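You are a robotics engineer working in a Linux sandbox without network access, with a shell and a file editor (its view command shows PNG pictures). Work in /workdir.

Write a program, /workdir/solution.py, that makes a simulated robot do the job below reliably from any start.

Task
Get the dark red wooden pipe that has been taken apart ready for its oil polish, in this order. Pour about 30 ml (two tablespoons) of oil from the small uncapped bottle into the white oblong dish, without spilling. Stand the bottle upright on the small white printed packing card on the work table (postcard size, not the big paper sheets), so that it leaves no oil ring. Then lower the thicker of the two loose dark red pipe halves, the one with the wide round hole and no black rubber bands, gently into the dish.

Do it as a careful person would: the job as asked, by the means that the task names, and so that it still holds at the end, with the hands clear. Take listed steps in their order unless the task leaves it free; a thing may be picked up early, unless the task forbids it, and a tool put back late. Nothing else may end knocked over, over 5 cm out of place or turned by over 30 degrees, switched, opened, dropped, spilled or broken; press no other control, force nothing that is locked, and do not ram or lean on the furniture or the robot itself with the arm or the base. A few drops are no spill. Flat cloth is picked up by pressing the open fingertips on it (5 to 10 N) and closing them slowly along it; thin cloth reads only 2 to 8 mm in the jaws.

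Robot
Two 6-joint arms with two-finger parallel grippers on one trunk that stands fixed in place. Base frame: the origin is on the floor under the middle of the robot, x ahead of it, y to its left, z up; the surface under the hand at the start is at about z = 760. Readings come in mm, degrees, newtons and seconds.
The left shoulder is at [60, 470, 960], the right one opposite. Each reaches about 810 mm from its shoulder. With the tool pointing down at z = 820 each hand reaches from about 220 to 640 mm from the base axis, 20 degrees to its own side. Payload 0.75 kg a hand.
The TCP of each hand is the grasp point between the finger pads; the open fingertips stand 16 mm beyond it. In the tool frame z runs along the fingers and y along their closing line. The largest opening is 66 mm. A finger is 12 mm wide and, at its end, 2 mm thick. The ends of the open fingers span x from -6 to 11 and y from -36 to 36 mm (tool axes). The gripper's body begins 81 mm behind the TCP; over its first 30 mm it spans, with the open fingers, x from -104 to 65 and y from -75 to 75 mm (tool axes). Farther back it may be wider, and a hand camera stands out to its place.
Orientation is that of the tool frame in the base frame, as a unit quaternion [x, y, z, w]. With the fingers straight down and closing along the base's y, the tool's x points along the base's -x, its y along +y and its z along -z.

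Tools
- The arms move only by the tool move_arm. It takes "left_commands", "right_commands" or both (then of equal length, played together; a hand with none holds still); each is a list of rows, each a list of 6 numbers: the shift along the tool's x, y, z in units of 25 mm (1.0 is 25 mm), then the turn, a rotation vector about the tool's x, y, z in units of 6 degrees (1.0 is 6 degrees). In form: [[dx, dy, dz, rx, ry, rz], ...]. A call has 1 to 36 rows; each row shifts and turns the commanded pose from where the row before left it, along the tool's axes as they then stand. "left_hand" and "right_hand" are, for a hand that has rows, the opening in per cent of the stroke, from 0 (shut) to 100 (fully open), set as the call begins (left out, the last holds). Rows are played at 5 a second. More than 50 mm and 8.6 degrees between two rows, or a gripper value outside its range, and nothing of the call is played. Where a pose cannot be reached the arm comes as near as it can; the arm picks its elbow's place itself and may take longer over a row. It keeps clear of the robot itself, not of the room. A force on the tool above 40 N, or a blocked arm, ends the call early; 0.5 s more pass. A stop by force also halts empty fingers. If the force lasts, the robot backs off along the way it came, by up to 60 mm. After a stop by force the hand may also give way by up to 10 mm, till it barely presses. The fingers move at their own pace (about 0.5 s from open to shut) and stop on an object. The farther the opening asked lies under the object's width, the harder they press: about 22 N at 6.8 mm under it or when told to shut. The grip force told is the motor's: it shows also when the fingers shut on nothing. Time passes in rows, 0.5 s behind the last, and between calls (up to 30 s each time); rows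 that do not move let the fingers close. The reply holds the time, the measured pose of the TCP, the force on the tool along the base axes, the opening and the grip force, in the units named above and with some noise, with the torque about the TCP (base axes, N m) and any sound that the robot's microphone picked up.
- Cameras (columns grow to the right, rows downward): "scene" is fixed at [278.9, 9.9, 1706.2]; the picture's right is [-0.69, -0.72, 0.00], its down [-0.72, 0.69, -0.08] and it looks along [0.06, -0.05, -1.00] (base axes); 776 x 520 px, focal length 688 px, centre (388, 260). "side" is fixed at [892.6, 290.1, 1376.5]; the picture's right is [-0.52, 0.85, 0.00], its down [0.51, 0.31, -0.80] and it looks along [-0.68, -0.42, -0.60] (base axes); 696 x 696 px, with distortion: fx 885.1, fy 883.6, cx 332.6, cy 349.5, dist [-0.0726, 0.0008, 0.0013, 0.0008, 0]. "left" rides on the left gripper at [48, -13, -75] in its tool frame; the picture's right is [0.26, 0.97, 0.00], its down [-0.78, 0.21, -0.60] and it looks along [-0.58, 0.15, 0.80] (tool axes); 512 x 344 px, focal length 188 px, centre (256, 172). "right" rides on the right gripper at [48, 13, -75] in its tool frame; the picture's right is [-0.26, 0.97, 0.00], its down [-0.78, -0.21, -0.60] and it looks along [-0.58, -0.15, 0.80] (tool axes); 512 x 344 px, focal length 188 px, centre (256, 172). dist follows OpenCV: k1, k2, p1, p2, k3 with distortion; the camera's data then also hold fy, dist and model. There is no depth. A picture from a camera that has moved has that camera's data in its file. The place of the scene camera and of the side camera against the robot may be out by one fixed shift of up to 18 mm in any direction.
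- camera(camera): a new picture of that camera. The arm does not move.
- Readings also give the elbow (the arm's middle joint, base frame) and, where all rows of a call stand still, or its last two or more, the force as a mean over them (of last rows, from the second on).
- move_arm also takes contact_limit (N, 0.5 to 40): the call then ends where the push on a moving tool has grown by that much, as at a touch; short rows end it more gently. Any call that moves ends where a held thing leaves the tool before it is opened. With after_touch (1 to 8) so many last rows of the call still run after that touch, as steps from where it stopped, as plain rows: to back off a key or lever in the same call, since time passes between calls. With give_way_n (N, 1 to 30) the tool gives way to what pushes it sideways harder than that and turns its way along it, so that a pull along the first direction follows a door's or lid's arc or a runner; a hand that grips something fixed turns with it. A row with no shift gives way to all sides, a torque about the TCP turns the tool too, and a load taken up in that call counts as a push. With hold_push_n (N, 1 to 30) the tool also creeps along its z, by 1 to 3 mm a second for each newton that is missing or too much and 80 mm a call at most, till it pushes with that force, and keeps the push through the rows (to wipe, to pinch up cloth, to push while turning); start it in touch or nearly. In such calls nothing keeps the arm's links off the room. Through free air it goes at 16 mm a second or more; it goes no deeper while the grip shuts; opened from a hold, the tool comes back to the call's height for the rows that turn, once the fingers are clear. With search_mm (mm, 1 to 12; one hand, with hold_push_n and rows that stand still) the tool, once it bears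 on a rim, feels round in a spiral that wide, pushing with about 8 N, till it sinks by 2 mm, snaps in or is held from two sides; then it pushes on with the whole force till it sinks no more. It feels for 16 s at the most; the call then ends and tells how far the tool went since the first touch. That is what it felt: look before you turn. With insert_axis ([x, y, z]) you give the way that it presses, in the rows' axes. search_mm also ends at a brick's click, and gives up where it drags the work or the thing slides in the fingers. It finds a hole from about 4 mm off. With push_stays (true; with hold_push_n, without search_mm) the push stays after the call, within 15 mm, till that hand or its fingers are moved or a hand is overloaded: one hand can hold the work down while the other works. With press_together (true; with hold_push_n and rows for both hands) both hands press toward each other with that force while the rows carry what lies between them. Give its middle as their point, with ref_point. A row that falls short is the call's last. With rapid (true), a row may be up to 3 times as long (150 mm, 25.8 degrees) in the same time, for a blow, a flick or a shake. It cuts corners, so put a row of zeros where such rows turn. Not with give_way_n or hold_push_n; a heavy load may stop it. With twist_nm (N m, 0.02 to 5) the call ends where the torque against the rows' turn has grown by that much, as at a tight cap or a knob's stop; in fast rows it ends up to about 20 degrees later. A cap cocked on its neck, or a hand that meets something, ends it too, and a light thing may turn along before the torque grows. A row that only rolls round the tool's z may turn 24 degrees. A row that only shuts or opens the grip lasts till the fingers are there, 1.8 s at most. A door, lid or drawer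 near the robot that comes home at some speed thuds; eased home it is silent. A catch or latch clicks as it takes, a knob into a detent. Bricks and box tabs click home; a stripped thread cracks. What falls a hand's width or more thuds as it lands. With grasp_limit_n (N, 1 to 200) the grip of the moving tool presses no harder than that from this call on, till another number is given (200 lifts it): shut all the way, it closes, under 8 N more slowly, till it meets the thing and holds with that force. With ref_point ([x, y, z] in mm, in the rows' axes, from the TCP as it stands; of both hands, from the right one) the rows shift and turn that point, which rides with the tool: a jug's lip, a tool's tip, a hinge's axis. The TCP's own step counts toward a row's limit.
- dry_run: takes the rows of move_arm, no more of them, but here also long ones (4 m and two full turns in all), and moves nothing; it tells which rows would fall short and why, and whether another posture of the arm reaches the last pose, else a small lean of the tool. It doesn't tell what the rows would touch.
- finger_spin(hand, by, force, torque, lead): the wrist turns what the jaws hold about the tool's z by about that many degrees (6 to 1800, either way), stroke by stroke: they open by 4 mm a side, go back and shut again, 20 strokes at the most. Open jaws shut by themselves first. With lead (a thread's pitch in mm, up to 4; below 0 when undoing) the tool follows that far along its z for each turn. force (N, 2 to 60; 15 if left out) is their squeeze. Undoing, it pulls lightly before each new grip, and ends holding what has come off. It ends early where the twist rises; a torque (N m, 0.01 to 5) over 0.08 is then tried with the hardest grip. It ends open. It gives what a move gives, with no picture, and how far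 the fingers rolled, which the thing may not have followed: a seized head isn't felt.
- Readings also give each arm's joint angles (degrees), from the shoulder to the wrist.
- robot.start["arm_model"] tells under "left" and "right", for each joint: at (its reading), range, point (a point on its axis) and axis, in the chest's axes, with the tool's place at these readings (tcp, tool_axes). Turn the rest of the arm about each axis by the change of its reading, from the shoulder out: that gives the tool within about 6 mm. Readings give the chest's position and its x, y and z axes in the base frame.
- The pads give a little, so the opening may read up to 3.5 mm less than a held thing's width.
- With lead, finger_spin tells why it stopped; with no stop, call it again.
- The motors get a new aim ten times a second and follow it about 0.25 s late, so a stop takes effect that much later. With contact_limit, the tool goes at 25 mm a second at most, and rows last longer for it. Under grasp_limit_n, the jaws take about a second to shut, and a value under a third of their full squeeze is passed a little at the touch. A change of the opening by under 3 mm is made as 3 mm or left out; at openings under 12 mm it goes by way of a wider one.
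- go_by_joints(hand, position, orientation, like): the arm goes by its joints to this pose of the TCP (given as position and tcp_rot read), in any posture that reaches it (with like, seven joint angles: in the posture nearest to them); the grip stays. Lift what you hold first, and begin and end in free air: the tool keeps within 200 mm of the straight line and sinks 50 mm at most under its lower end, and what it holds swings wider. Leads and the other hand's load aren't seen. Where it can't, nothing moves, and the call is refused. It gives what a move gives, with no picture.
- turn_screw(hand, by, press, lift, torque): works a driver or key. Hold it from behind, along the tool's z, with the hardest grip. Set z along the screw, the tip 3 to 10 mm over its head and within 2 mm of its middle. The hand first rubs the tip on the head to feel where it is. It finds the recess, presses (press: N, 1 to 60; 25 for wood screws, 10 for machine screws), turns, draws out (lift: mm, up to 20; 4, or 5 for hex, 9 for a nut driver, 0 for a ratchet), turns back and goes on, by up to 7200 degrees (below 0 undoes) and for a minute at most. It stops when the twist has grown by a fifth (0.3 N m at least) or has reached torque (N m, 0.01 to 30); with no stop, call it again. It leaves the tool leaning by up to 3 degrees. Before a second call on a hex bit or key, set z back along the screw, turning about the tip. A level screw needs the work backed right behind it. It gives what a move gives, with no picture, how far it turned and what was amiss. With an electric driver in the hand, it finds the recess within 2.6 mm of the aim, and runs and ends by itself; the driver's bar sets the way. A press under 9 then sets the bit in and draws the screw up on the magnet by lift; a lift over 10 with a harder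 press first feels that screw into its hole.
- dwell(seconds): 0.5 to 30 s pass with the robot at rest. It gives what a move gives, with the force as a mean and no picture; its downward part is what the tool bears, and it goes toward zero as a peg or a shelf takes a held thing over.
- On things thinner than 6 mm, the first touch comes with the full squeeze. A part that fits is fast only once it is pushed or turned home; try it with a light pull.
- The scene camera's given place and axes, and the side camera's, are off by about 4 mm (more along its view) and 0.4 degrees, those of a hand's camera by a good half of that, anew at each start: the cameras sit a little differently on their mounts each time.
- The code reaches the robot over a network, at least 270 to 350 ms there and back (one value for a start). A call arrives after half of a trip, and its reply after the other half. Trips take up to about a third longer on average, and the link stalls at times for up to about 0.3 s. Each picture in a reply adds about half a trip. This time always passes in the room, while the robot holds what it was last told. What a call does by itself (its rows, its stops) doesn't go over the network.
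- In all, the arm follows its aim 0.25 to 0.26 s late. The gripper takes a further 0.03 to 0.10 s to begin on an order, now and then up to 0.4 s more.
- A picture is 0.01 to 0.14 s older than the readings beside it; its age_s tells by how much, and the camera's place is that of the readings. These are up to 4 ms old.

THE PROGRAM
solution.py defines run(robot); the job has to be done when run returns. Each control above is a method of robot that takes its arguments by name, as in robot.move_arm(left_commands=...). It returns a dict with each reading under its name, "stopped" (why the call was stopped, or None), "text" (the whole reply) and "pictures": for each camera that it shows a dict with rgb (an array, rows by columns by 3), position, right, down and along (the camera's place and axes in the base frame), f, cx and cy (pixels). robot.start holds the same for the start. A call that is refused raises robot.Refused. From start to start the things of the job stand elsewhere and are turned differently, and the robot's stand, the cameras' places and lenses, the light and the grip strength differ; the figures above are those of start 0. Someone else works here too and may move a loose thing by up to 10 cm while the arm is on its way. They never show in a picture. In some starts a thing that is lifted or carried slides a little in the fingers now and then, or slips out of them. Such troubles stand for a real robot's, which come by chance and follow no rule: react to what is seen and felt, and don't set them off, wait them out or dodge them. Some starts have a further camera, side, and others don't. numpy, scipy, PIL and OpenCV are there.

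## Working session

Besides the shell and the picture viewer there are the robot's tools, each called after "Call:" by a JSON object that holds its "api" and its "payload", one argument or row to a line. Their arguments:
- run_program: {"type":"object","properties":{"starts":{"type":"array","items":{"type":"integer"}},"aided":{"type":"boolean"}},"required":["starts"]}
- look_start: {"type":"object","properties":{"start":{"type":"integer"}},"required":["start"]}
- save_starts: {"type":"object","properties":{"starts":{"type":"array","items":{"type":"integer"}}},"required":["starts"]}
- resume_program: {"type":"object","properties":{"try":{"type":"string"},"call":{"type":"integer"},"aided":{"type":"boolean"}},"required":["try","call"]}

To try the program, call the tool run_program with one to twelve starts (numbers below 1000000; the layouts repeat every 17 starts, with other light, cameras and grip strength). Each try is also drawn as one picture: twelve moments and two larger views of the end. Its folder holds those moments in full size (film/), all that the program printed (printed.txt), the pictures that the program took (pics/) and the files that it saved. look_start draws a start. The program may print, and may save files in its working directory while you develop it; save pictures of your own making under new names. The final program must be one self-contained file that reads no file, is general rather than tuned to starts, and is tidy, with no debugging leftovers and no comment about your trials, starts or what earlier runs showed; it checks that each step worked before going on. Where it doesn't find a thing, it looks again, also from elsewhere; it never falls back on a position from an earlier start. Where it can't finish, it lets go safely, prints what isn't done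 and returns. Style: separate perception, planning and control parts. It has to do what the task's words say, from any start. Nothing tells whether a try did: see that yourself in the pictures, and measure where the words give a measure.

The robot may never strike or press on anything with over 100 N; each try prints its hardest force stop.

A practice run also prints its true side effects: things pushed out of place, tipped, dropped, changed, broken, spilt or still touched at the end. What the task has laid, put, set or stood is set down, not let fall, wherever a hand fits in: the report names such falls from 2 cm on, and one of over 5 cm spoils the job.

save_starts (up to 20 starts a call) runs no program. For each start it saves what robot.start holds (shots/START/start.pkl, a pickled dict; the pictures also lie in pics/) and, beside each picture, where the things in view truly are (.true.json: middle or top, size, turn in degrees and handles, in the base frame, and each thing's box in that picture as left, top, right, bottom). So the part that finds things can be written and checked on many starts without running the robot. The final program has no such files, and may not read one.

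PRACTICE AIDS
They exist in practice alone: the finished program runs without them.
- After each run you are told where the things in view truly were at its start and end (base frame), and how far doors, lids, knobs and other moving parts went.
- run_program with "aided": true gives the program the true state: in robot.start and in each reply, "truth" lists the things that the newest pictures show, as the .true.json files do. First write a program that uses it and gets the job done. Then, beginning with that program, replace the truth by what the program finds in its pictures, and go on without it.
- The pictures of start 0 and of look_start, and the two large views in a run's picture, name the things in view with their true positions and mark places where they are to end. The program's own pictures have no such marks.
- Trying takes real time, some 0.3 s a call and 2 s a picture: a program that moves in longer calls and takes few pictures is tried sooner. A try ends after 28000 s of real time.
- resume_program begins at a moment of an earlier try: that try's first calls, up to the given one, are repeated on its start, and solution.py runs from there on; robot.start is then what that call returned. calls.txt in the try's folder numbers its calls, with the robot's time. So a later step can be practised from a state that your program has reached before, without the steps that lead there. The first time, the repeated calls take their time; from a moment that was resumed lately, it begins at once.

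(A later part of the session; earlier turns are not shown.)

```bash
cd /workdir; ls; cat build.sh; wc -l src/*; cat src/a_base.py
```

```text
__pycache__
build.sh
dev
pics
runs
shots
solution.py
src
start0
viz
#!/bin/bash
cd /workdir; cat src/[a-d]_*.py > solution.py
if [ "$1" = dev ]; then cat dev/tail.py >> solution.py; fi
python3 -m py_compile solution.py
  183 src/a_base.py
  652 src/b_perception.py
  283 src/c_planning.py
  454 src/d_control.py
 1572 total
"""Oil a wooden pipe: pour 30 ml into the dish, stand the bottle on the card, lay the pipe bowl in the dish.

The file has three parts. Perception fits the known shapes of the things to the pictures, and with
them the errors of the arms' joint readings. Planning picks grips, spots and paths that keep clear
of everything. Control moves the arms, and checks each step before it goes on.
Lengths are in mm, angles in radians, places in the robot's base frame.
"""
import itertools
from collections import namedtuple
from functools import lru_cache

import cv2
import numpy as np
from scipy import ndimage
from scipy.spatial import cKDTree
from scipy.spatial.transform import Rotation

DEG = np.pi / 180
UP = np.array([0.0, 0.0, 1.0])
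HANDS = ("left", "right")

OIL_WANTED = 30.0          # ml
PUDDLE_DEPTH = 2.5         # the depth to which the oil spreads on a flat floor
TABLE_Z = 760.0
FULL_OPENING = 66.0

DISH_HALF = (112.0, 55.0)
DISH_RIM_HALF = (110.2, 52.4)
DISH_FLOOR_HALF = (100.0, 43.0)
DISH_FLOOR_Z, DISH_RIM_Z, DISH_CONTENTS_Z = 4.0, 16.0, 28.0
CARD_HALF, CARD_Z = (63.5, 38.0), 1.8
BOTTLE_RADIUS, BOTTLE_HEIGHT, SHOULDER_Z = 23.0, 123.0, 90.0
WALL_RADIUS, OIL_RADIUS, OIL_BOTTOM_Z = 22.3, 20.8, 3.0
RING_RADIUS, RING_THICKNESS, RING_Z = 11.6, 3.2, 108.0
BOWL_HALF = (22.2, 12.7)   # a wedge, tall at its -x end, where the hole is
BOWL_TALL, BOWL_LOW = 34.7, 22.6
BOWL_PINS = (-14.0, 20.0)  # how far its brass pins reach to either side
HOLE_X, HOLE_RADIUS = -7.6, 7.3


class Failure(Exception):
    """A step that cannot be done."""


class Setback(Failure):
    """A step that did not work, and may be tried again."""


def unit(v):
    v = np.asarray(v, float)
    return v / np.maximum(np.linalg.norm(v, axis=-1, keepdims=True), 1e-12)


def turn(rotvec):
    return cv2.Rodrigues(np.asarray(rotvec, float))[0]


def yawed(angle):
    return turn(UP * angle)


def rotvec(matrix):
    return Rotation.from_matrix(matrix).as_rotvec()


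def bearing(v):
    return np.arctan2(v[1], v[0])


class Pose(namedtuple("Pose", "p R")):
    """A place and an orientation; the columns of R are the frame's axes."""

    def apply(self, points):
        return np.asarray(points, float) @ self.R.T + self.p

    def inverse(self):
        return Pose(-self.R.T @ self.p, self.R.T)

    def __matmul__(self, other):
        return Pose(self.apply(other.p), self.R @ other.R)

    def shifted(self, by):
        return Pose(self.p + by, self.R)

    def to(self, goal):
        """The shift and the rotation vector that lead to the goal."""
        return np.concatenate([goal.p - self.p, rotvec(goal.R @ self.R.T)])


def small_move(six):
    return Pose(np.asarray(six[:3], float), turn(six[3:]))


def read_pose(reading, hand):
    return Pose(np.array(reading[hand + "_position"], float),
                Rotation.from_quat(reading[hand + "_tcp_rot"]).as_matrix())


def slab(*sections):
    """The corners of a convex body, from its cross-sections (z, least x, most x, least y, most y)."""
    return np.array([[x, y, z] for z, x0, x1, y0, y1 in sections for x in (x0, x1) for y in (y0, y1)], float)


def block(xs, ys, zs):
    return slab((zs[0], *xs, *ys), (zs[1], *xs, *ys))


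PLATFORM = block((-300, 187), (-700, 700), (780, 852))
PALM = [block((-30, 28), (-75, 75), (-135, -81)), block((-125, -30), (-26, 26), (-155, -92)),
        block((28, 65), (-25, 25), (-97, -73)), block((-35, 35), (-35, 35), (-220, -135))]


def fingers(opening):
    y = opening / 2
    tip, middle, root = (17, -7, 10, y, y + 4), (-35, -20, 20, y, y + 22), (-81, -32, 32, y, y + 34)
    return [body * [1, side, 1] for body in (slab(tip, middle), slab(middle, root)) for side in (-1, 1)]


class Chain:
    """The kinematics of one arm: waist, shoulder, elbow, forearm roll, wrist pitch and wrist roll."""

    FOREARM_ROLL = 3
    LEVER = np.array([1.0, 1.0, 1.0, 120.0, 120.0, 120.0])

    def __init__(self, start, hand):
        model = start["arm_model"][hand]
        chest = Pose(np.array(start["chest position"], float), np.array(start["chest axes"], float).T)
        limits = np.radians(model["range"])
        self.hand = hand
        self.moving = np.flatnonzero(limits[:, 1] > limits[:, 0])
        self.limits = limits[self.moving] + [5 * DEG, -5 * DEG]
        self.zero = np.radians(model["at"])[self.moving]
        self.points = chest.apply(np.array(model["point"])[self.moving])
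        self.axes = unit(np.array(model["axis"])[self.moving] @ chest.R.T)
        self.tool = Pose(chest.apply(model["tcp"]),
                         Rotation.from_matrix(chest.R @ np.array(model["tool_axes"]).T).as_matrix())
        self.shoulder = self.points[1]

    def read(self, reading):
        return np.radians(reading[self.hand + "_joint angles"])[self.moving]

    def links(self, q):
        """The tool's pose, and a point and the direction of each joint's axis."""
        pose, points, axes = Pose(np.zeros(3), np.eye(3)), [], []
        for point, axis, angle in zip(self.points, self.axes, q - self.zero):
            points.append(pose.apply(point))
            axes.append(pose.R @ axis)
            step = turn(axis * angle)
            pose = pose @ Pose(point - step @ point, step)
        return pose @ self.tool, np.array(points), np.array(axes)

    def pose(self, q):
        return self.links(q)[0]

    def limbs(self, q):
        """The upper arm and the forearm as convex bodies."""
        _, points, axes = self.links(q)
        frames = [(points[1], points[2], 55), (points[2], points[4], 40)]
        return [Pose(a, np.column_stack([axes[2], np.cross(unit(b - a), axes[2]), unit(b - a)])).apply(
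            block((-half, half), (-half, half), (-25, np.linalg.norm(b - a) + 25))) for a, b, half in frames]

    def step(self, q, error, roll_damping):
        """The change of the joints that makes good a small error of the tool's pose."""
        pose, points, axes = self.links(q)
        slopes = np.vstack([np.cross(axes, pose.p - points).T, axes.T]) * self.LEVER[:, None]
        damping = np.full(6, 4.0)
        damping[self.FOREARM_ROLL] = roll_damping
        return np.linalg.solve(slopes.T @ slopes + np.diag(damping ** 2), slopes.T @ (error * self.LEVER))

    def solve(self, goal):
        """The joints that reach the goal, without rolling the forearm if that will do; None if out of reach."""
        swing = bearing(goal.apply(-100 * UP) - self.shoulder) - bearing(self.points[4] - self.shoulder)
        q = np.array([self.zero[0] + swing * np.sign(self.axes[0, 2]), 25 * DEG, 100 * DEG, 0, 0, 0])
        for roll_damping in (1e6, 4.0):
            for _ in range(20):
                error = self.pose(q).to(goal)
                step = self.step(q, error, roll_damping)
                if np.abs(step).max() < 2e-4:
                    break
                q = np.clip(q + step * min(1, 0.7 / np.abs(step).max()), *self.limits.T)
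            if np.linalg.norm(error[:3]) < 0.6 and np.linalg.norm(error[3:]) < 1.5 * DEG:
                return q
        return None
```

```bash
cd /workdir; cat src/b_perception.py
```

```text
# ======================================================================================
# Perception
# ======================================================================================

# An edge is seen in a colour channel, as a step down towards its outer side or as a line of some
# width; "full" is the contrast that counts as certain, "slack" how far the edge may lie from its
# place in the shape. Each part of a shape is checked by itself.
Look = namedtuple("Look", "channel sign width full slack")
Edge = namedtuple("Edge", "points along outward look part")

RIM_LINE = Look("light", 1, 2.4, 0.03, 0.9)
CARD_STEP = Look("light", 1, 0, 0.02, 0.7)
WOOD_STEP = Look("green", -1, 0, 0.25, 0.7)
RING_LINE = Look("red", -1, RING_THICKNESS, 0.25, 0.7)
RING_STEP = Look("red", -1, 0, 0.35, 0.7)
OIL_STEP = Look("yellowness", 1, 0, 0.25, 1.0)
WALL_STEP = Look("blue", -1, 0, 0.3, 1.4)


def straight_edge(a, b, outward, look, part, spacing):
    count = max(2, int(np.linalg.norm(b - a) / spacing))
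    points = a + np.outer((np.arange(count) + 0.5) / count, b - a)
    return Edge(points, np.tile(unit(b - a), (count, 1)), np.tile(unit(outward), (count, 1)), look, part)


def round_edge(centre, radius, angles, look, part):
    outward = np.column_stack([np.cos(angles), np.sin(angles), 0 * angles])
    return Edge(centre + radius * outward, np.cross(UP, outward), outward, look, part)


def rectangle_edges(eye, half, corner, z, look):
    """The sides of a flat thing, unless the eye looks at it too flatly."""
    edges = []
    for k in range(4 if unit(eye)[2] > 0.35 else 0):
        out, run = half[k % 2], half[1 - k % 2] - corner
        side = Pose(UP * z, yawed(k * np.pi / 2))
        edges.append(straight_edge(*side.apply([[out, -run, 0], [out, run, 0]]), side.R[:, 0], look, k, 5))
    return edges


def dish_edges(eye):
    edges = rectangle_edges(eye, DISH_RIM_HALF, 13, DISH_RIM_Z, RIM_LINE)
    for edge in edges:
        bulge = 1.2 * (1 - np.linspace(-1, 1, len(edge.points)) ** 2)
        edge.points[:] += bulge[:, None] * edge.outward
    return edges


def card_edges(eye):
    return rectangle_edges(eye, CARD_HALF, 1, CARD_Z, CARD_STEP)


def bowl_top(x):
    return (BOWL_TALL + BOWL_LOW) / 2 - (BOWL_TALL - BOWL_LOW) * x / (2 * BOWL_HALF[0])


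BOWL_CORNERS = np.array([[sx * BOWL_HALF[0], sy * BOWL_HALF[1], top * bowl_top(sx * BOWL_HALF[0])]
                         for sx in (-1, 1) for sy in (-1, 1) for top in (0, 1)])
BOWL_FACES = [(0, 1, 3, 2), (4, 6, 7, 5), (0, 4, 5, 1), (2, 3, 7, 6), (0, 2, 6, 4), (1, 5, 7, 3)]
BOWL_NORMALS = [unit(np.cross(BOWL_CORNERS[b] - BOWL_CORNERS[a], BOWL_CORNERS[c] - BOWL_CORNERS[b]))
                for a, b, c, _ in BOWL_FACES]


def bowl_edges(eye):
    """The wedge's outline as seen from the eye, and the rim of its hole."""
    facing = [normal @ unit(eye - BOWL_CORNERS[face[0]]) for face, normal in zip(BOWL_FACES, BOWL_NORMALS)]
    edges = []
    for i, j in itertools.combinations(range(6), 2):
        ends = sorted(set(BOWL_FACES[i]) & set(BOWL_FACES[j]))
        if len(ends) == 2 and facing[i] * facing[j] < 0:
            edges.append(straight_edge(*BOWL_CORNERS[ends], BOWL_NORMALS[i] + BOWL_NORMALS[j], WOOD_STEP, "outline", 3))
    if facing[-1] > 0.4:
        hole = round_edge([HOLE_X, 0, 0], HOLE_RADIUS, np.arange(14) * np.pi / 7, WOOD_STEP, "hole")
        hole.points[:, 2] = bowl_top(hole.points[:, 0])
        edges.append(hole)
    return edges


def ring_edge(eye):
    """The black ring on the bottle's neck: a line from afar, its outline from near by or edge on."""
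    ring = round_edge(UP * RING_Z, RING_RADIUS, np.arange(28) * np.pi / 14, RING_LINE, "ring")
    offset = eye - UP * RING_Z
    if np.linalg.norm(offset) > 220 and abs(unit(offset)[2]) > 0.27:
        return ring
    sight = unit(eye - ring.points)
    outward = np.copysign(1, offset[2]) * unit(np.cross(ring.along, sight))
    return Edge(ring.points + RING_THICKNESS / 2 * outward, np.cross(sight, outward), outward, RING_STEP, "ring")


def bottle_edges(eye):
    """The ring and, from the side, the wall and the oil's foot."""
    edges, distance = [ring_edge(eye)], np.hypot(*eye[:2])
    if distance > max(1.5 * BOTTLE_RADIUS, 0.8 * eye[2]):
        half = np.arccos(WALL_RADIUS / distance)
        foot = round_edge(UP * OIL_BOTTOM_Z, OIL_RADIUS, bearing(eye) + np.linspace(-0.8, 0.8, 12) * half, OIL_STEP, "foot")
        edges.append(foot._replace(outward=unit(foot.outward - UP)))
        for angle in (bearing(eye) - half, bearing(eye) + half):
            out = yawed(angle)[:, 0]
            edges.append(straight_edge(WALL_RADIUS * out + 6 * UP, WALL_RADIUS * out + 58 * UP, out, WALL_STEP, "wall", 4))
    return edges


BOTTLE_CORNERS = np.vstack([round_edge(UP * z, radius, np.arange(12) * np.pi / 6, None, None).points for radius, z in (
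    (BOTTLE_RADIUS, 0), (BOTTLE_RADIUS, SHOULDER_Z / 2), (BOTTLE_RADIUS, SHOULDER_Z), (RING_RADIUS, BOTTLE_HEIGHT))])
DISH_BLOCK = block((-DISH_HALF[0], DISH_HALF[0]), (-DISH_HALF[1], DISH_HALF[1]), (0, DISH_CONTENTS_Z))
SHAPES = {"bottle": bottle_edges, "bowl": bowl_edges, "dish": dish_edges, "card": card_edges}
HULLS = {"bowl": BOWL_CORNERS, "bottle": BOTTLE_CORNERS}
TELLING = {"bowl": "outline", "bottle": "ring"}     # the part that shows how a held thing lies in the hand
CONVINCING = {"bottle": 0.4, "bowl": 0.5, "dish": 0.72, "card": 0.88}     # share of a newly found thing's edges
FLAT = ("dish", "card")    # their far edges fade when seen at a slant


class Picture:
    """One picture with its lens, the camera's place as told, and its white-balanced colour channels."""

    def __init__(self, camera, data):
        self.camera = camera
        self.told = Pose(np.array(data["position"], float), Rotation.from_matrix(
            np.column_stack([data["right"], data["down"], data["along"]])).as_matrix())
        self.focal = np.array([data["f"], data.get("fy", data["f"])], float)
        self.centre = np.array([data["cx"], data["cy"]], float) - 0.5
        self.distortion = data.get("dist")
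        rgb = data["rgb"].astype(np.float32)
        grey = rgb.mean(2)
        pale = grey >= np.percentile(grey, 60)
        cast = np.median((rgb[pale] + 1) / (grey[pale, None] + 1), axis=0)
        red, green, blue = np.moveaxis(np.log(rgb / cast + 12), 2, 0)
        self.shape = grey.shape
        self.channels = {"light": np.log(grey + 12), "red": red, "green": green, "blue": blue,
                         "redness": red - green, "yellowness": (red + green) / 2 - blue, "peak": rgb.max(2)}

    def project(self, eye, points):
        local = (np.asarray(points, float) - eye.p) @ eye.R
        x, y = np.moveaxis(local[..., :2] / np.maximum(local[..., 2:], 1e-2), -1, 0)
        if self.distortion is not None:
            k1, k2, p1, p2, k3 = self.distortion
            rr = np.minimum(x * x + y * y, 3.0)
            gain = 1 + rr * (k1 + rr * (k2 + rr * k3))
            x, y = (x * gain + 2 * p1 * x * y + p2 * (rr + 2 * x * x),
                    y * gain + p1 * (rr + 2 * y * y) + 2 * p2 * x * y)
        return np.stack([x, y], -1) * self.focal + self.centre

    def sample(self, image, pixels):
        """The values of a channel (or any image of this size) at the pixels; NaN outside."""
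        image = self.channels[image] if isinstance(image, str) else image
        grid = np.clip(pixels, -1e4, 1e4).reshape(len(pixels), -1, 2).astype(np.float32)
        values = cv2.remap(image, grid, None, cv2.INTER_LINEAR, borderMode=cv2.BORDER_CONSTANT, borderValue=np.nan)
        return values.reshape(pixels.shape[:-1])

    def shadow(self, eye, bodies):
        """The mask of the pixels that these convex bodies cover."""
        mask = np.zeros(self.shape, np.uint8)
        for corners in bodies:
            ahead = corners[(corners - eye.p) @ eye.R[:, 2] > 3]
            if len(ahead) > 2:
                hull = cv2.convexHull(np.clip(self.project(eye, ahead), -5000, 5000).astype(np.int32))
                cv2.fillConvexPoly(mask, hull, 1)
        return cv2.dilate(mask, np.ones((7, 7), np.uint8)).astype(np.float32)

    def edge_peaks(self, eye, edge, reach):
        """Looks across an edge: each point's normal and slack in pixels, and the peaks' strengths and places."""
        pixels = self.project(eye, edge.points)
        along = unit(self.project(eye, edge.points + edge.along) - pixels)
        normals = along[:, ::-1] * [1, -1]
        across = ((self.project(eye, edge.points + edge.outward) - pixels) * normals).sum(1)
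        normals = normals * np.where(across < 0, -1, 1)[:, None]
        scale = self.focal[0] / np.maximum((edge.points - eye.p) @ eye.R[:, 2], 20)
        offsets = np.arange(-2 * reach - 20, 2 * reach + 21) / 2
        grid = (pixels[:, None, None] + offsets[:, None, None] * normals[:, None, None]
                + np.array([-1.0, 0.0, 1.0])[:, None] * along[:, None, None])
        profile = edge.look.sign * self.sample(edge.look.channel, grid).mean(2)
        if edge.look.width:
            smooth = ndimage.gaussian_filter1d(profile, 1.2, axis=1, truncate=2.5)
            width = edge.look.width * (scale if edge.look is RING_LINE else np.abs(across))
            gap = np.clip(np.round(2 * width), 3, 16).astype(int)[:, None]
            index = np.arange(len(offsets))
            rises = [smooth - np.take_along_axis(smooth, np.clip(index + way * gap, 0, index[-1]), 1) for way in (-1, 1)]
            least = np.minimum(*rises)
            response = 0.7 * least + 0.15 * (rises[0] + rises[1]) * (least > 0)
        else:
            response = -4 * ndimage.gaussian_filter1d(profile, 1.8, axis=1, order=1, truncate=3)
        response = np.nan_to_num(response)
        before, here, after = response[:, 19:-21], response[:, 20:-20], response[:, 21:-19]
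        strength = np.clip(1.2 * here / edge.look.full - 0.2, 0, 1) * (here >= before) * (here > after)
        fine = np.clip(0.5 * (before - after) / np.minimum(before - 2 * here + after, -1e-9), -1, 1)
        return normals, np.maximum(1, edge.look.slack * scale), strength, offsets[20:-20] + fine / 2


# Finding a thing anywhere on the table. Each finder gives candidates (score, x, y, yaw), the best first.

Sighting = namedtuple("Sighting", "score x y yaw")
PLAN_STEP, PLAN_MIDDLE, PLAN_REACH = 2.0, np.array([450.0, 0.0, 0.0]), 440
PLAN_TICKS = np.arange(-PLAN_REACH, PLAN_REACH + 1, PLAN_STEP)
PLAN = np.stack(np.broadcast_arrays(PLAN_TICKS[None], PLAN_TICKS[:, None], 0.0), -1)
WORK_AREA = (np.abs(PLAN[..., 0]) < 230) & (np.abs(PLAN[..., 1]) < 370)


def plan_view(picture, eye, channel, z):
    """The table from above, as far as it lies at this height."""
    return picture.sample(channel, picture.project(eye, PLAN + PLAN_MIDDLE + UP * z))


def moved(image, x, y):
    """The image whose value at each place is the given one's at an offset in mm from there."""
    return np.roll(image, (-round(y / PLAN_STEP), -round(x / PLAN_STEP)), (0, 1))


def strip_mean(image, length, width, full):
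    values = np.clip(np.nan_to_num(image) / full, -1, 1)
    return cv2.blur(values, (round(length / PLAN_STEP) | 1, round(width / PLAN_STEP) | 1))


def dish_score(light):
    """How well a bright rim shows on all sides of each place."""
    def ridge(dx, dy, leeway):
        a, b = (np.nan_to_num(light - moved(light, way * dx, way * dy)) for way in (-1, 1))
        height = np.clip(np.minimum(a, b) + 0.15 * (a + b), 0, 0.06) * (np.minimum(a, b) > 0)
        return cv2.dilate(cv2.blur(height, (1 + 2 * dy, 1 + 2 * dx)), np.ones(leeway))

    ends, sides = strip_mean(ridge(4, 0, (1, 5)), 1, 64, 0.04), strip_mean(ridge(0, 4, (3, 1)), 80, 1, 0.04)
    x, y = DISH_RIM_HALF
    return sum(moved(ends, a * x, 0) + moved(sides, 48, a * (y + 1)) + moved(sides, -48, a * (y + 1)) for a in (-1, 1)) / 6


def card_score(light):
    """How well four edges of a paler card show round each place, with a line of print along one of them."""
    x, y = CARD_HALF
    ends = strip_mean(moved(light, -2, 0) - moved(light, 2, 0), 1, 68, CARD_STEP.full)
    sides = strip_mean(moved(light, 0, -2) - moved(light, 0, 2), 116, 1, CARD_STEP.full)
    edges = [a * moved(ends, a * x, 0) for a in (-1, 1)] + [a * moved(sides, 0, a * y) for a in (-1, 1)]
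    ink = strip_mean(np.maximum(np.minimum(moved(light, 0, 8), moved(light, 0, -8)) - light, 0), 24, 5, 0.15)
    line = np.minimum(ink, np.minimum(moved(ink, 24, 0), moved(ink, -24, 0)))
    first, second = moved(line, 0, 27), moved(line, 0, -27)
    clutter = strip_mean(np.abs(moved(light, 4, 4) - moved(light, -4, -4)), 90, 24, 0.4)
    return (np.mean(edges, 0) + np.min(edges, 0) + 2 * np.abs(first - second)) / 4 - clutter


def find_rectangle(picture, eye, z, others, score, least):
    light = np.where(picture.shadow(eye, others) > 0, np.nan, picture.channels["light"])
    light = cv2.GaussianBlur(plan_view(picture, eye, light, z), (3, 3), 0.5)
    middle, found = (len(light) - 1) / 2, []
    for degrees in np.arange(0, 180, 2.5):
        warp = cv2.getRotationMatrix2D((middle, middle), degrees, 1)
        scores = score(cv2.warpAffine(light, warp, light.shape, borderValue=np.nan))
        scores *= cv2.warpAffine(WORK_AREA.astype(np.uint8), warp, light.shape)
        best = np.unravel_index(scores.argmax(), scores.shape)
        found.append(Sighting(scores[best], *(yawed(degrees * DEG) @ PLAN[best] + PLAN_MIDDLE)[:2], degrees * DEG))
    return [sighting for sighting in sorted(found, reverse=True) if sighting.score > least]


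def edge_contrast(picture, eye, edge, spots):
    """For the edge laid at each of the spots, how clearly its points show."""
    def at(offset):
        pixels = picture.project(eye, spots[:, None] + edge.points + offset * edge.outward)
        return edge.look.sign * picture.sample(edge.look.channel, pixels)

    contrast = at(0) - np.maximum(at(-3.5), at(3.5)) if edge.look.width else at(-1.8) - at(1.8)
    return np.clip(np.nan_to_num(contrast) / (1.5 * edge.look.full), 0, 1)


def find_by_edges(picture, eye, table, name, likely, yaws, parts, least):
    """Tries the shape's parts at every place whose colour makes it likely."""
    labels, count = ndimage.label(likely & WORK_AREA)
    found = []
    for label in range(1, count + 1):
        spots, tries = PLAN[labels == label][:30000] + PLAN_MIDDLE + UP * table, []
        for yaw in yaws:
            frame, shown = Pose(spots.mean(0), yawed(yaw)), {part: [] for part in parts}
            for edge in SHAPES[name](frame.inverse().apply(eye.p)):
                if edge.part in parts:
                    turned = edge._replace(points=edge.points @ frame.R.T, outward=edge.outward @ frame.R.T)
                    shown[edge.part].append(edge_contrast(picture, eye, turned, spots))
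            if all(shown.values()):
                scores = np.prod([np.hstack(values).mean(1) for values in shown.values()], 0) ** (1 / len(parts))
                tries.append(Sighting(scores.max(), *spots[scores.argmax(), :2], yaw))
        found += [max(tries)] if tries and max(tries).score > least else []
< truncated lines 279-363 >
... ** 2)

    @property
    def table(self):
        return TABLE_Z + self.x[self.slot["table"]][0]

    def knows(self, name):
        return name in self.floors or name in self.held

    def load(self, hand):
        return next((name for name, (holder, _) in self.held.items() if holder == hand), None)

    def opening(self, hand):
        return self.reading[hand + "_grip_width"]

    def joint_errors(self, hand, x=None):
        x = self.x if x is None else x
        return x[self.slot[hand]] + x[self.slot[hand + " play"]]

    def joints(self, hand):
        return self.chains[hand].read(self.reading) + self.joint_errors(hand)

    def tool(self, hand, x=None, read=None):
        """Where the tool, or a pose that is read as riding on it, truly is."""
        chain = self.chains[hand]
        q = chain.read(self.reading)
        correction = chain.pose(q + self.joint_errors(hand, x)) @ chain.pose(q).inverse()
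        return correction @ (read or read_pose(self.reading, hand))

    def eye(self, picture, x=None):
        """Where the camera truly was."""
        x, camera = self.x if x is None else x, picture.camera
        if camera not in HANDS:
            return picture.told @ small_move(x[self.slot[camera]])
        return self.tool(camera, x, picture.told) @ small_move(x[self.slot[camera + " mount"]])

    def in_hand(self, name, x=None):
        hand, taken = self.held[name]
        slide = (self.x if x is None else x)[self.slot[name + " in hand"]]
        return small_move(slide) @ taken

    def pose(self, name, x=None):
        x = self.x if x is None else x
        if name in self.held:
            return self.tool(self.held[name][0], x) @ self.in_hand(name, x)
        px, py, yaw = x[self.slot[name]]
        return Pose(np.array([px, py, TABLE_Z + x[self.slot["table"]][0] + self.floors[name]]), yawed(yaw))

    def _reset(self, key, values, spreads):
        slot = self.slot[key]
        self.x[slot] = values
        self.cov[slot, :] = self.cov[:, slot] = 0
        self._loosen(key, spreads)

    def _loosen(self, key, spreads):
        self.cov[self.slot[key], self.slot[key]] += np.square(spreads)

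    def stir(self, hand, kept):
        """After a move, only a share of what was known about the joints' play still holds."""
        slot = self.slot[hand + " play"]
        self.x[slot] *= kept
        self.cov[slot, :] *= kept
        self.cov[:, slot] *= kept
        self._loosen(hand + " play", np.sqrt(1 - kept ** 2) * self.JOINT_PLAY)
        self._loosen(hand, 0.02 * self.JOINT_ERRORS)

    def forget(self, name):
        self.held.pop(name, None)
        self.floors.pop(name, None)

    def place(self, name, x, y, yaw, floor, spread):
        self.forget(name)
        self.floors[name] = floor
        self._reset(name, [x, y, yaw], [spread, spread, 6 * DEG])

    def take(self, name, hand):
        taken = self.tool(hand).inverse() @ self.pose(name)
        self.forget(name)
        self.held[name] = (hand, taken)
        self._reset(name + " in hand", 0, [1.5, 2.5, 1.5, DEG, DEG, 2 * DEG])

    def release(self, name, floor):
        pose = self.pose(name)
        self.place(name, *pose.p[:2], bearing(pose.R[:, 0]), floor, 4.0)

    def _slopes(self, function, x, keys):
        value = function(x)
        slopes = np.zeros((len(value), len(x)))
        for i in np.concatenate([self.slot[key] for key in keys]):
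            step = np.zeros(len(x))
            step[i] = 1e-4
            slopes[:, i] = (function(x + step) - value) / 1e-4
        return slopes

    def bodies(self, hand, q):
        """The arm at these joints, with its load, as convex bodies."""
        tool = self.chains[hand].pose(q)
        load = [self.in_hand(name).apply(HULLS[name]) for name in [self.load(hand)] if name]
        return [tool.apply(body) for body in fingers(self.opening(hand)) + PALM + load] + self.chains[hand].limbs(q)

    def screens(self, camera, name, x=None):
        """The convex bodies that may hide the named thing from the camera."""
        bodies = [PLATFORM] if camera not in HANDS else []
        for hand in HANDS:
            own = hand == camera
            tool = self.tool(hand, x)
            bodies += [tool.apply(body) for body in fingers(self.opening(hand)) + ([] if own else PALM)]
            bodies += [] if own else self.chains[hand].limbs(self.joints(hand))
        if name != "bottle":
            bodies += [self.pose(other, x).apply(HULLS[other]) for other in HULLS if other != name and self.knows(other)]
        return bodies

    def _survey(self, picture, names, x, reach, root):
        """The visible edge points of the things at state x, the peaks near them, and their slopes."""
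        eye, found = self.eye(picture, x), []
        for name in names:
            pose, hidden = self.pose(name, x), picture.shadow(eye, self.screens(picture.camera, name, x))
            for edge in SHAPES[name](pose.inverse().apply(eye.p)):
                visible = picture.sample(hidden, picture.project(eye, pose.apply(edge.points))) < 0.5
                if visible.any():
                    found.append((name, edge._replace(points=edge.points[visible], along=edge.along[visible],
                                                      outward=edge.outward[visible])))
        if not found:
            return None

        def pixels_at(state):
            poses, camera = {name: self.pose(name, state) for name in names}, self.eye(picture, state)
            return picture.project(camera, np.vstack([poses[name].apply(edge.points) for name, edge in found])).ravel()

        owners = {"table", picture.camera, *names, *(self.held[name][0] for name in names if name in self.held)}
        keys = [key for key in self.slot if key.split()[0] in owners]
        slopes = (self._slopes(pixels_at, x, keys) @ root).reshape(-1, 2, len(x))
        if reach is None:
            reach = int(np.clip(3 * np.percentile(np.linalg.norm(slopes, axis=2), 90), 5, 60))
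        peaks = []
        for name, edge in found:
            pose = self.pose(name, x)
            peaks.append(picture.edge_peaks(eye, edge._replace(
                points=pose.apply(edge.points), along=edge.along @ pose.R.T, outward=edge.outward @ pose.R.T), reach))
        normals, noise, strength, places = (np.concatenate(column) for column in zip(*peaks))
        parts = [(name, edge.part) for name, edge in found for _ in edge.points]
        return np.einsum("ij,ijk->ik", normals, slopes), noise, strength, places, parts, reach

    def _fit(self, picture, names, search):
        """The state that fits the picture best, its covariance, and for each thing the edge points it explains."""
        root = np.linalg.cholesky(self.cov)
        z, hits = np.zeros(len(self.x)), {name: {} for name in names}
        for reach in ([None, 6, 4, 3] if search else [5, 4, 3]):
            survey = self._survey(picture, names, self.x + root @ z, reach, root)
            if survey is None:
                return self.x, self.cov, hits
            slopes, noise, strength, places, parts, used = survey
            if reach is None:
                z = best_shift(strength, slopes, used)
                continue
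            slopes, places = slopes / noise[:, None], places / noise[:, None]
            rows, change = np.arange(len(slopes)), np.zeros(len(z))
            for _ in range(4):
                misses = places - (slopes @ change)[:, None]
                nearest = (strength / (1 + (misses / (0.3 * reach)) ** 2)).argmax(1)
                miss = misses[rows, nearest]
                weights = strength[rows, nearest] / (1 + (miss / (0.4 * reach)) ** 2) ** 2
                information = slopes.T @ (slopes * weights[:, None]) + np.eye(len(z))
                change += np.linalg.solve(information, slopes.T @ (weights * miss) - z - change)
            z = z + change
        for (name, part), hit in zip(parts, (strength[rows, nearest] > 0.25) & (np.abs(miss) < 1.3)):
            hits[name].setdefault(part, []).append(hit)
        cov = root @ np.linalg.inv(information) @ root.T
        return self.x + root @ z, (cov + cov.T) / 2, hits

    def observe(self, picture, names, learn=True):
        """Takes in a picture of the named things, and gives the verdict on each."""
        verdicts = {}
        while names:
            x, cov, hits = self._fit(picture, names, True)
            verdicts.update({name: verdict(name, hits[name]) for name in names})
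            if all(verdicts[name] is not False for name in names):
                if learn and any(verdicts[name] for name in names):
                    self.x, self.cov = x, cov
                break
            names = [name for name in names if verdicts[name] is not False]
        for name in set(verdicts) & set(FLAT):
            if unit(self.eye(picture).p - self.pose(name).p)[2] < 0.65:
                verdicts[name] = verdicts[name] or None
        return verdicts

    def follow(self, picture, name):
        """Looks for a held thing where it was in the hand, then where it may have slid to."""
        key, x, cov, fits = name + " in hand", self.x, self.cov, []
        down = -self.in_hand(name).R[:, 2]
        for looseness, drop in ((0, 0), (1, 0), (1, 14), (1, 28), (2, 7)):
            self.x, self.cov = x.copy(), cov.copy()
            self.x[self.slot[key][:3]] += drop * down
            self._loosen(key, looseness * self.SLIDE)
            state, spread, hits = self._fit(picture, [name], True)
            points = hits[name].get(TELLING[name], [])
            share = sum(points) / max(len(points), 14)
            fits.append((share - 0.1 * looseness, share, state, spread))
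            if share > 0.8:
                break
        _, share, state, spread = max(fits, key=lambda fit: fit[0])
        self.x, self.cov = (state, spread) if share > 0.6 else (x, cov)
        return share > 0.6

    def slid(self, name):
        """How far a held thing has moved in the fingers, with its turn counted at a lever of 40 mm."""
        slide = self.x[self.slot[name + " in hand"]]
        return np.linalg.norm(slide[:3]) + 40 * np.linalg.norm(slide[3:])

    def discover(self, picture, name, yaw_near=None):
        """Searches the whole picture for a thing, and places it if its edges fit."""
        others = self.screens(picture.camera, name) + [self.pose("dish").apply(DISH_BLOCK) for _ in {"dish"} & set(self.floors)]
        fits = []
        for sighting in find(name, picture, self.eye(picture), self.table, others)[:3]:
            flip = name == "dish" and yaw_near is not None and np.cos(sighting.yaw - yaw_near) < 0
            self.place(name, sighting.x, sighting.y, sighting.yaw + np.pi * flip, 0.0, 40.0)
            x, cov, hits = self._fit(picture, [name], name in FLAT)
            share = verdict(name, hits[name]) and np.mean(np.concatenate(list(hits[name].values())))
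            if share and share > CONVINCING[name]:
                fits.append((sighting.score + share, x, cov))
        if fits:
            _, self.x, self.cov = max(fits, key=lambda fit: fit[0])
        else:
            self.forget(name)
        return bool(fits)


class DishFloor:
    """The dish's floor as a grid in the dish's frame: what lies on it, and how far the oil has spread."""

    STEP, PAD = 2.0, 30.0
    WET_TINT = 0.07
    TAKEN_SHARE = 0.35     # of the floor that things hide from above, the part that oil can reach

    def __init__(self, world, picture):
        self.world = world
        xs, ys = (np.arange(-half - self.PAD + 1, half + self.PAD, self.STEP) for half in DISH_FLOOR_HALF)
        self.cells = np.stack(np.broadcast_arrays(xs[None], ys[:, None], DISH_FLOOR_Z), -1)
        self.floor = (np.abs(self.cells[..., :2]) < DISH_FLOOR_HALF).all(-1)
        pixels = picture.project(world.eye(picture), world.pose("dish").apply(self.cells))
        light, redness, yellowness = (np.nan_to_num(values - np.nanmedian(values[self.floor]), nan=-1) for values in (
            picture.sample(channel, pixels) for channel in ("light", "redness", "yellowness")))
        odd = (np.hypot(redness, yellowness) > 0.16) | (light < -0.6)
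        self.taken = ndimage.binary_dilation(ndimage.binary_opening(odd, np.ones((3, 3))))
        self.room = ndimage.distance_transform_edt(self.floor & ~self.taken) * self.STEP
        self.dry = {}

    def lookup(self, grid, points):
        index = np.rint((points[..., :2] - self.cells[0, 0, :2]) / self.STEP).astype(int)
        return grid[np.clip(index[..., 1], 0, grid.shape[0] - 1), np.clip(index[..., 0], 0, grid.shape[1] - 1)]

    def in_view(self, picture, eye, screens):
        """The cells of the bare floor that the eye sees past the screens, the rim and the things in the dish."""
        dish = self.world.pose("dish")
        rays = dish.inverse().apply(eye.p) - self.cells
        rays /= rays[..., 2:]
        seen = self.floor & (np.abs(self.cells + (DISH_RIM_Z - DISH_FLOOR_Z) * rays)[..., :2] < DISH_RIM_HALF).all(-1)
        for height in (0, 7, 14, 21):
            seen &= ~self.lookup(self.taken, self.cells + height * rays)
        return seen & (picture.sample(picture.shadow(eye, screens), picture.project(eye, dish.apply(self.cells))) < 0.5)

    def tints(self, picture):
        """How yellow each cell is; NaN where it is hidden, very dark or in a glare."""
        eye = self.world.eye(picture)
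        seen = self.in_view(picture, eye, self.world.screens(picture.camera, "dish"))
        pixels = picture.project(eye, self.world.pose("dish").apply(self.cells))
        light, tint = picture.sample("light", pixels), picture.sample("yellowness", pixels)
        if seen.any():
            seen &= (light > np.percentile(light[seen], 80) - 0.6) & (picture.sample("peak", pixels) < 250)
        return np.where(seen, tint, np.nan)

    def note_dry(self, picture):
        tints = self.tints(picture)
        if np.isfinite(tints).sum() > 200:
            usual = self.dry.get(picture.camera, np.nanmedian(tints))
            self.dry[picture.camera] = usual + cv2.blur(np.nan_to_num(tints - usual), (5, 5))

    def oil(self, pictures, source):
        """The least and the most ml that the pictures allow; where it is hidden, the puddle is taken to be round."""
        votes = np.zeros(self.floor.shape)
        for picture in pictures:
            tints = self.tints(picture) - self.dry.get(picture.camera, np.nan)
            opinion = np.nan_to_num(np.clip((tints - self.WET_TINT) / 0.04, -1, 1))
            votes += np.isfinite(tints) * cv2.blur(opinion, (3, 3))
        order = np.argsort(np.linalg.norm(self.cells[self.floor][:, :2] - source[:2], axis=1))
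        votes, taken = votes[self.floor][order], self.taken[self.floor][order]
        fit = np.cumsum(votes)
        hidden = np.cumsum((votes == 0) * np.where(taken, self.TAKEN_SHARE, 1))
        cells = np.sum(votes > 0) + hidden[np.flatnonzero(fit > fit.max() - 4)[[0, -1]]]
        return cells * self.STEP ** 2 * PUDDLE_DEPTH / 1000
```

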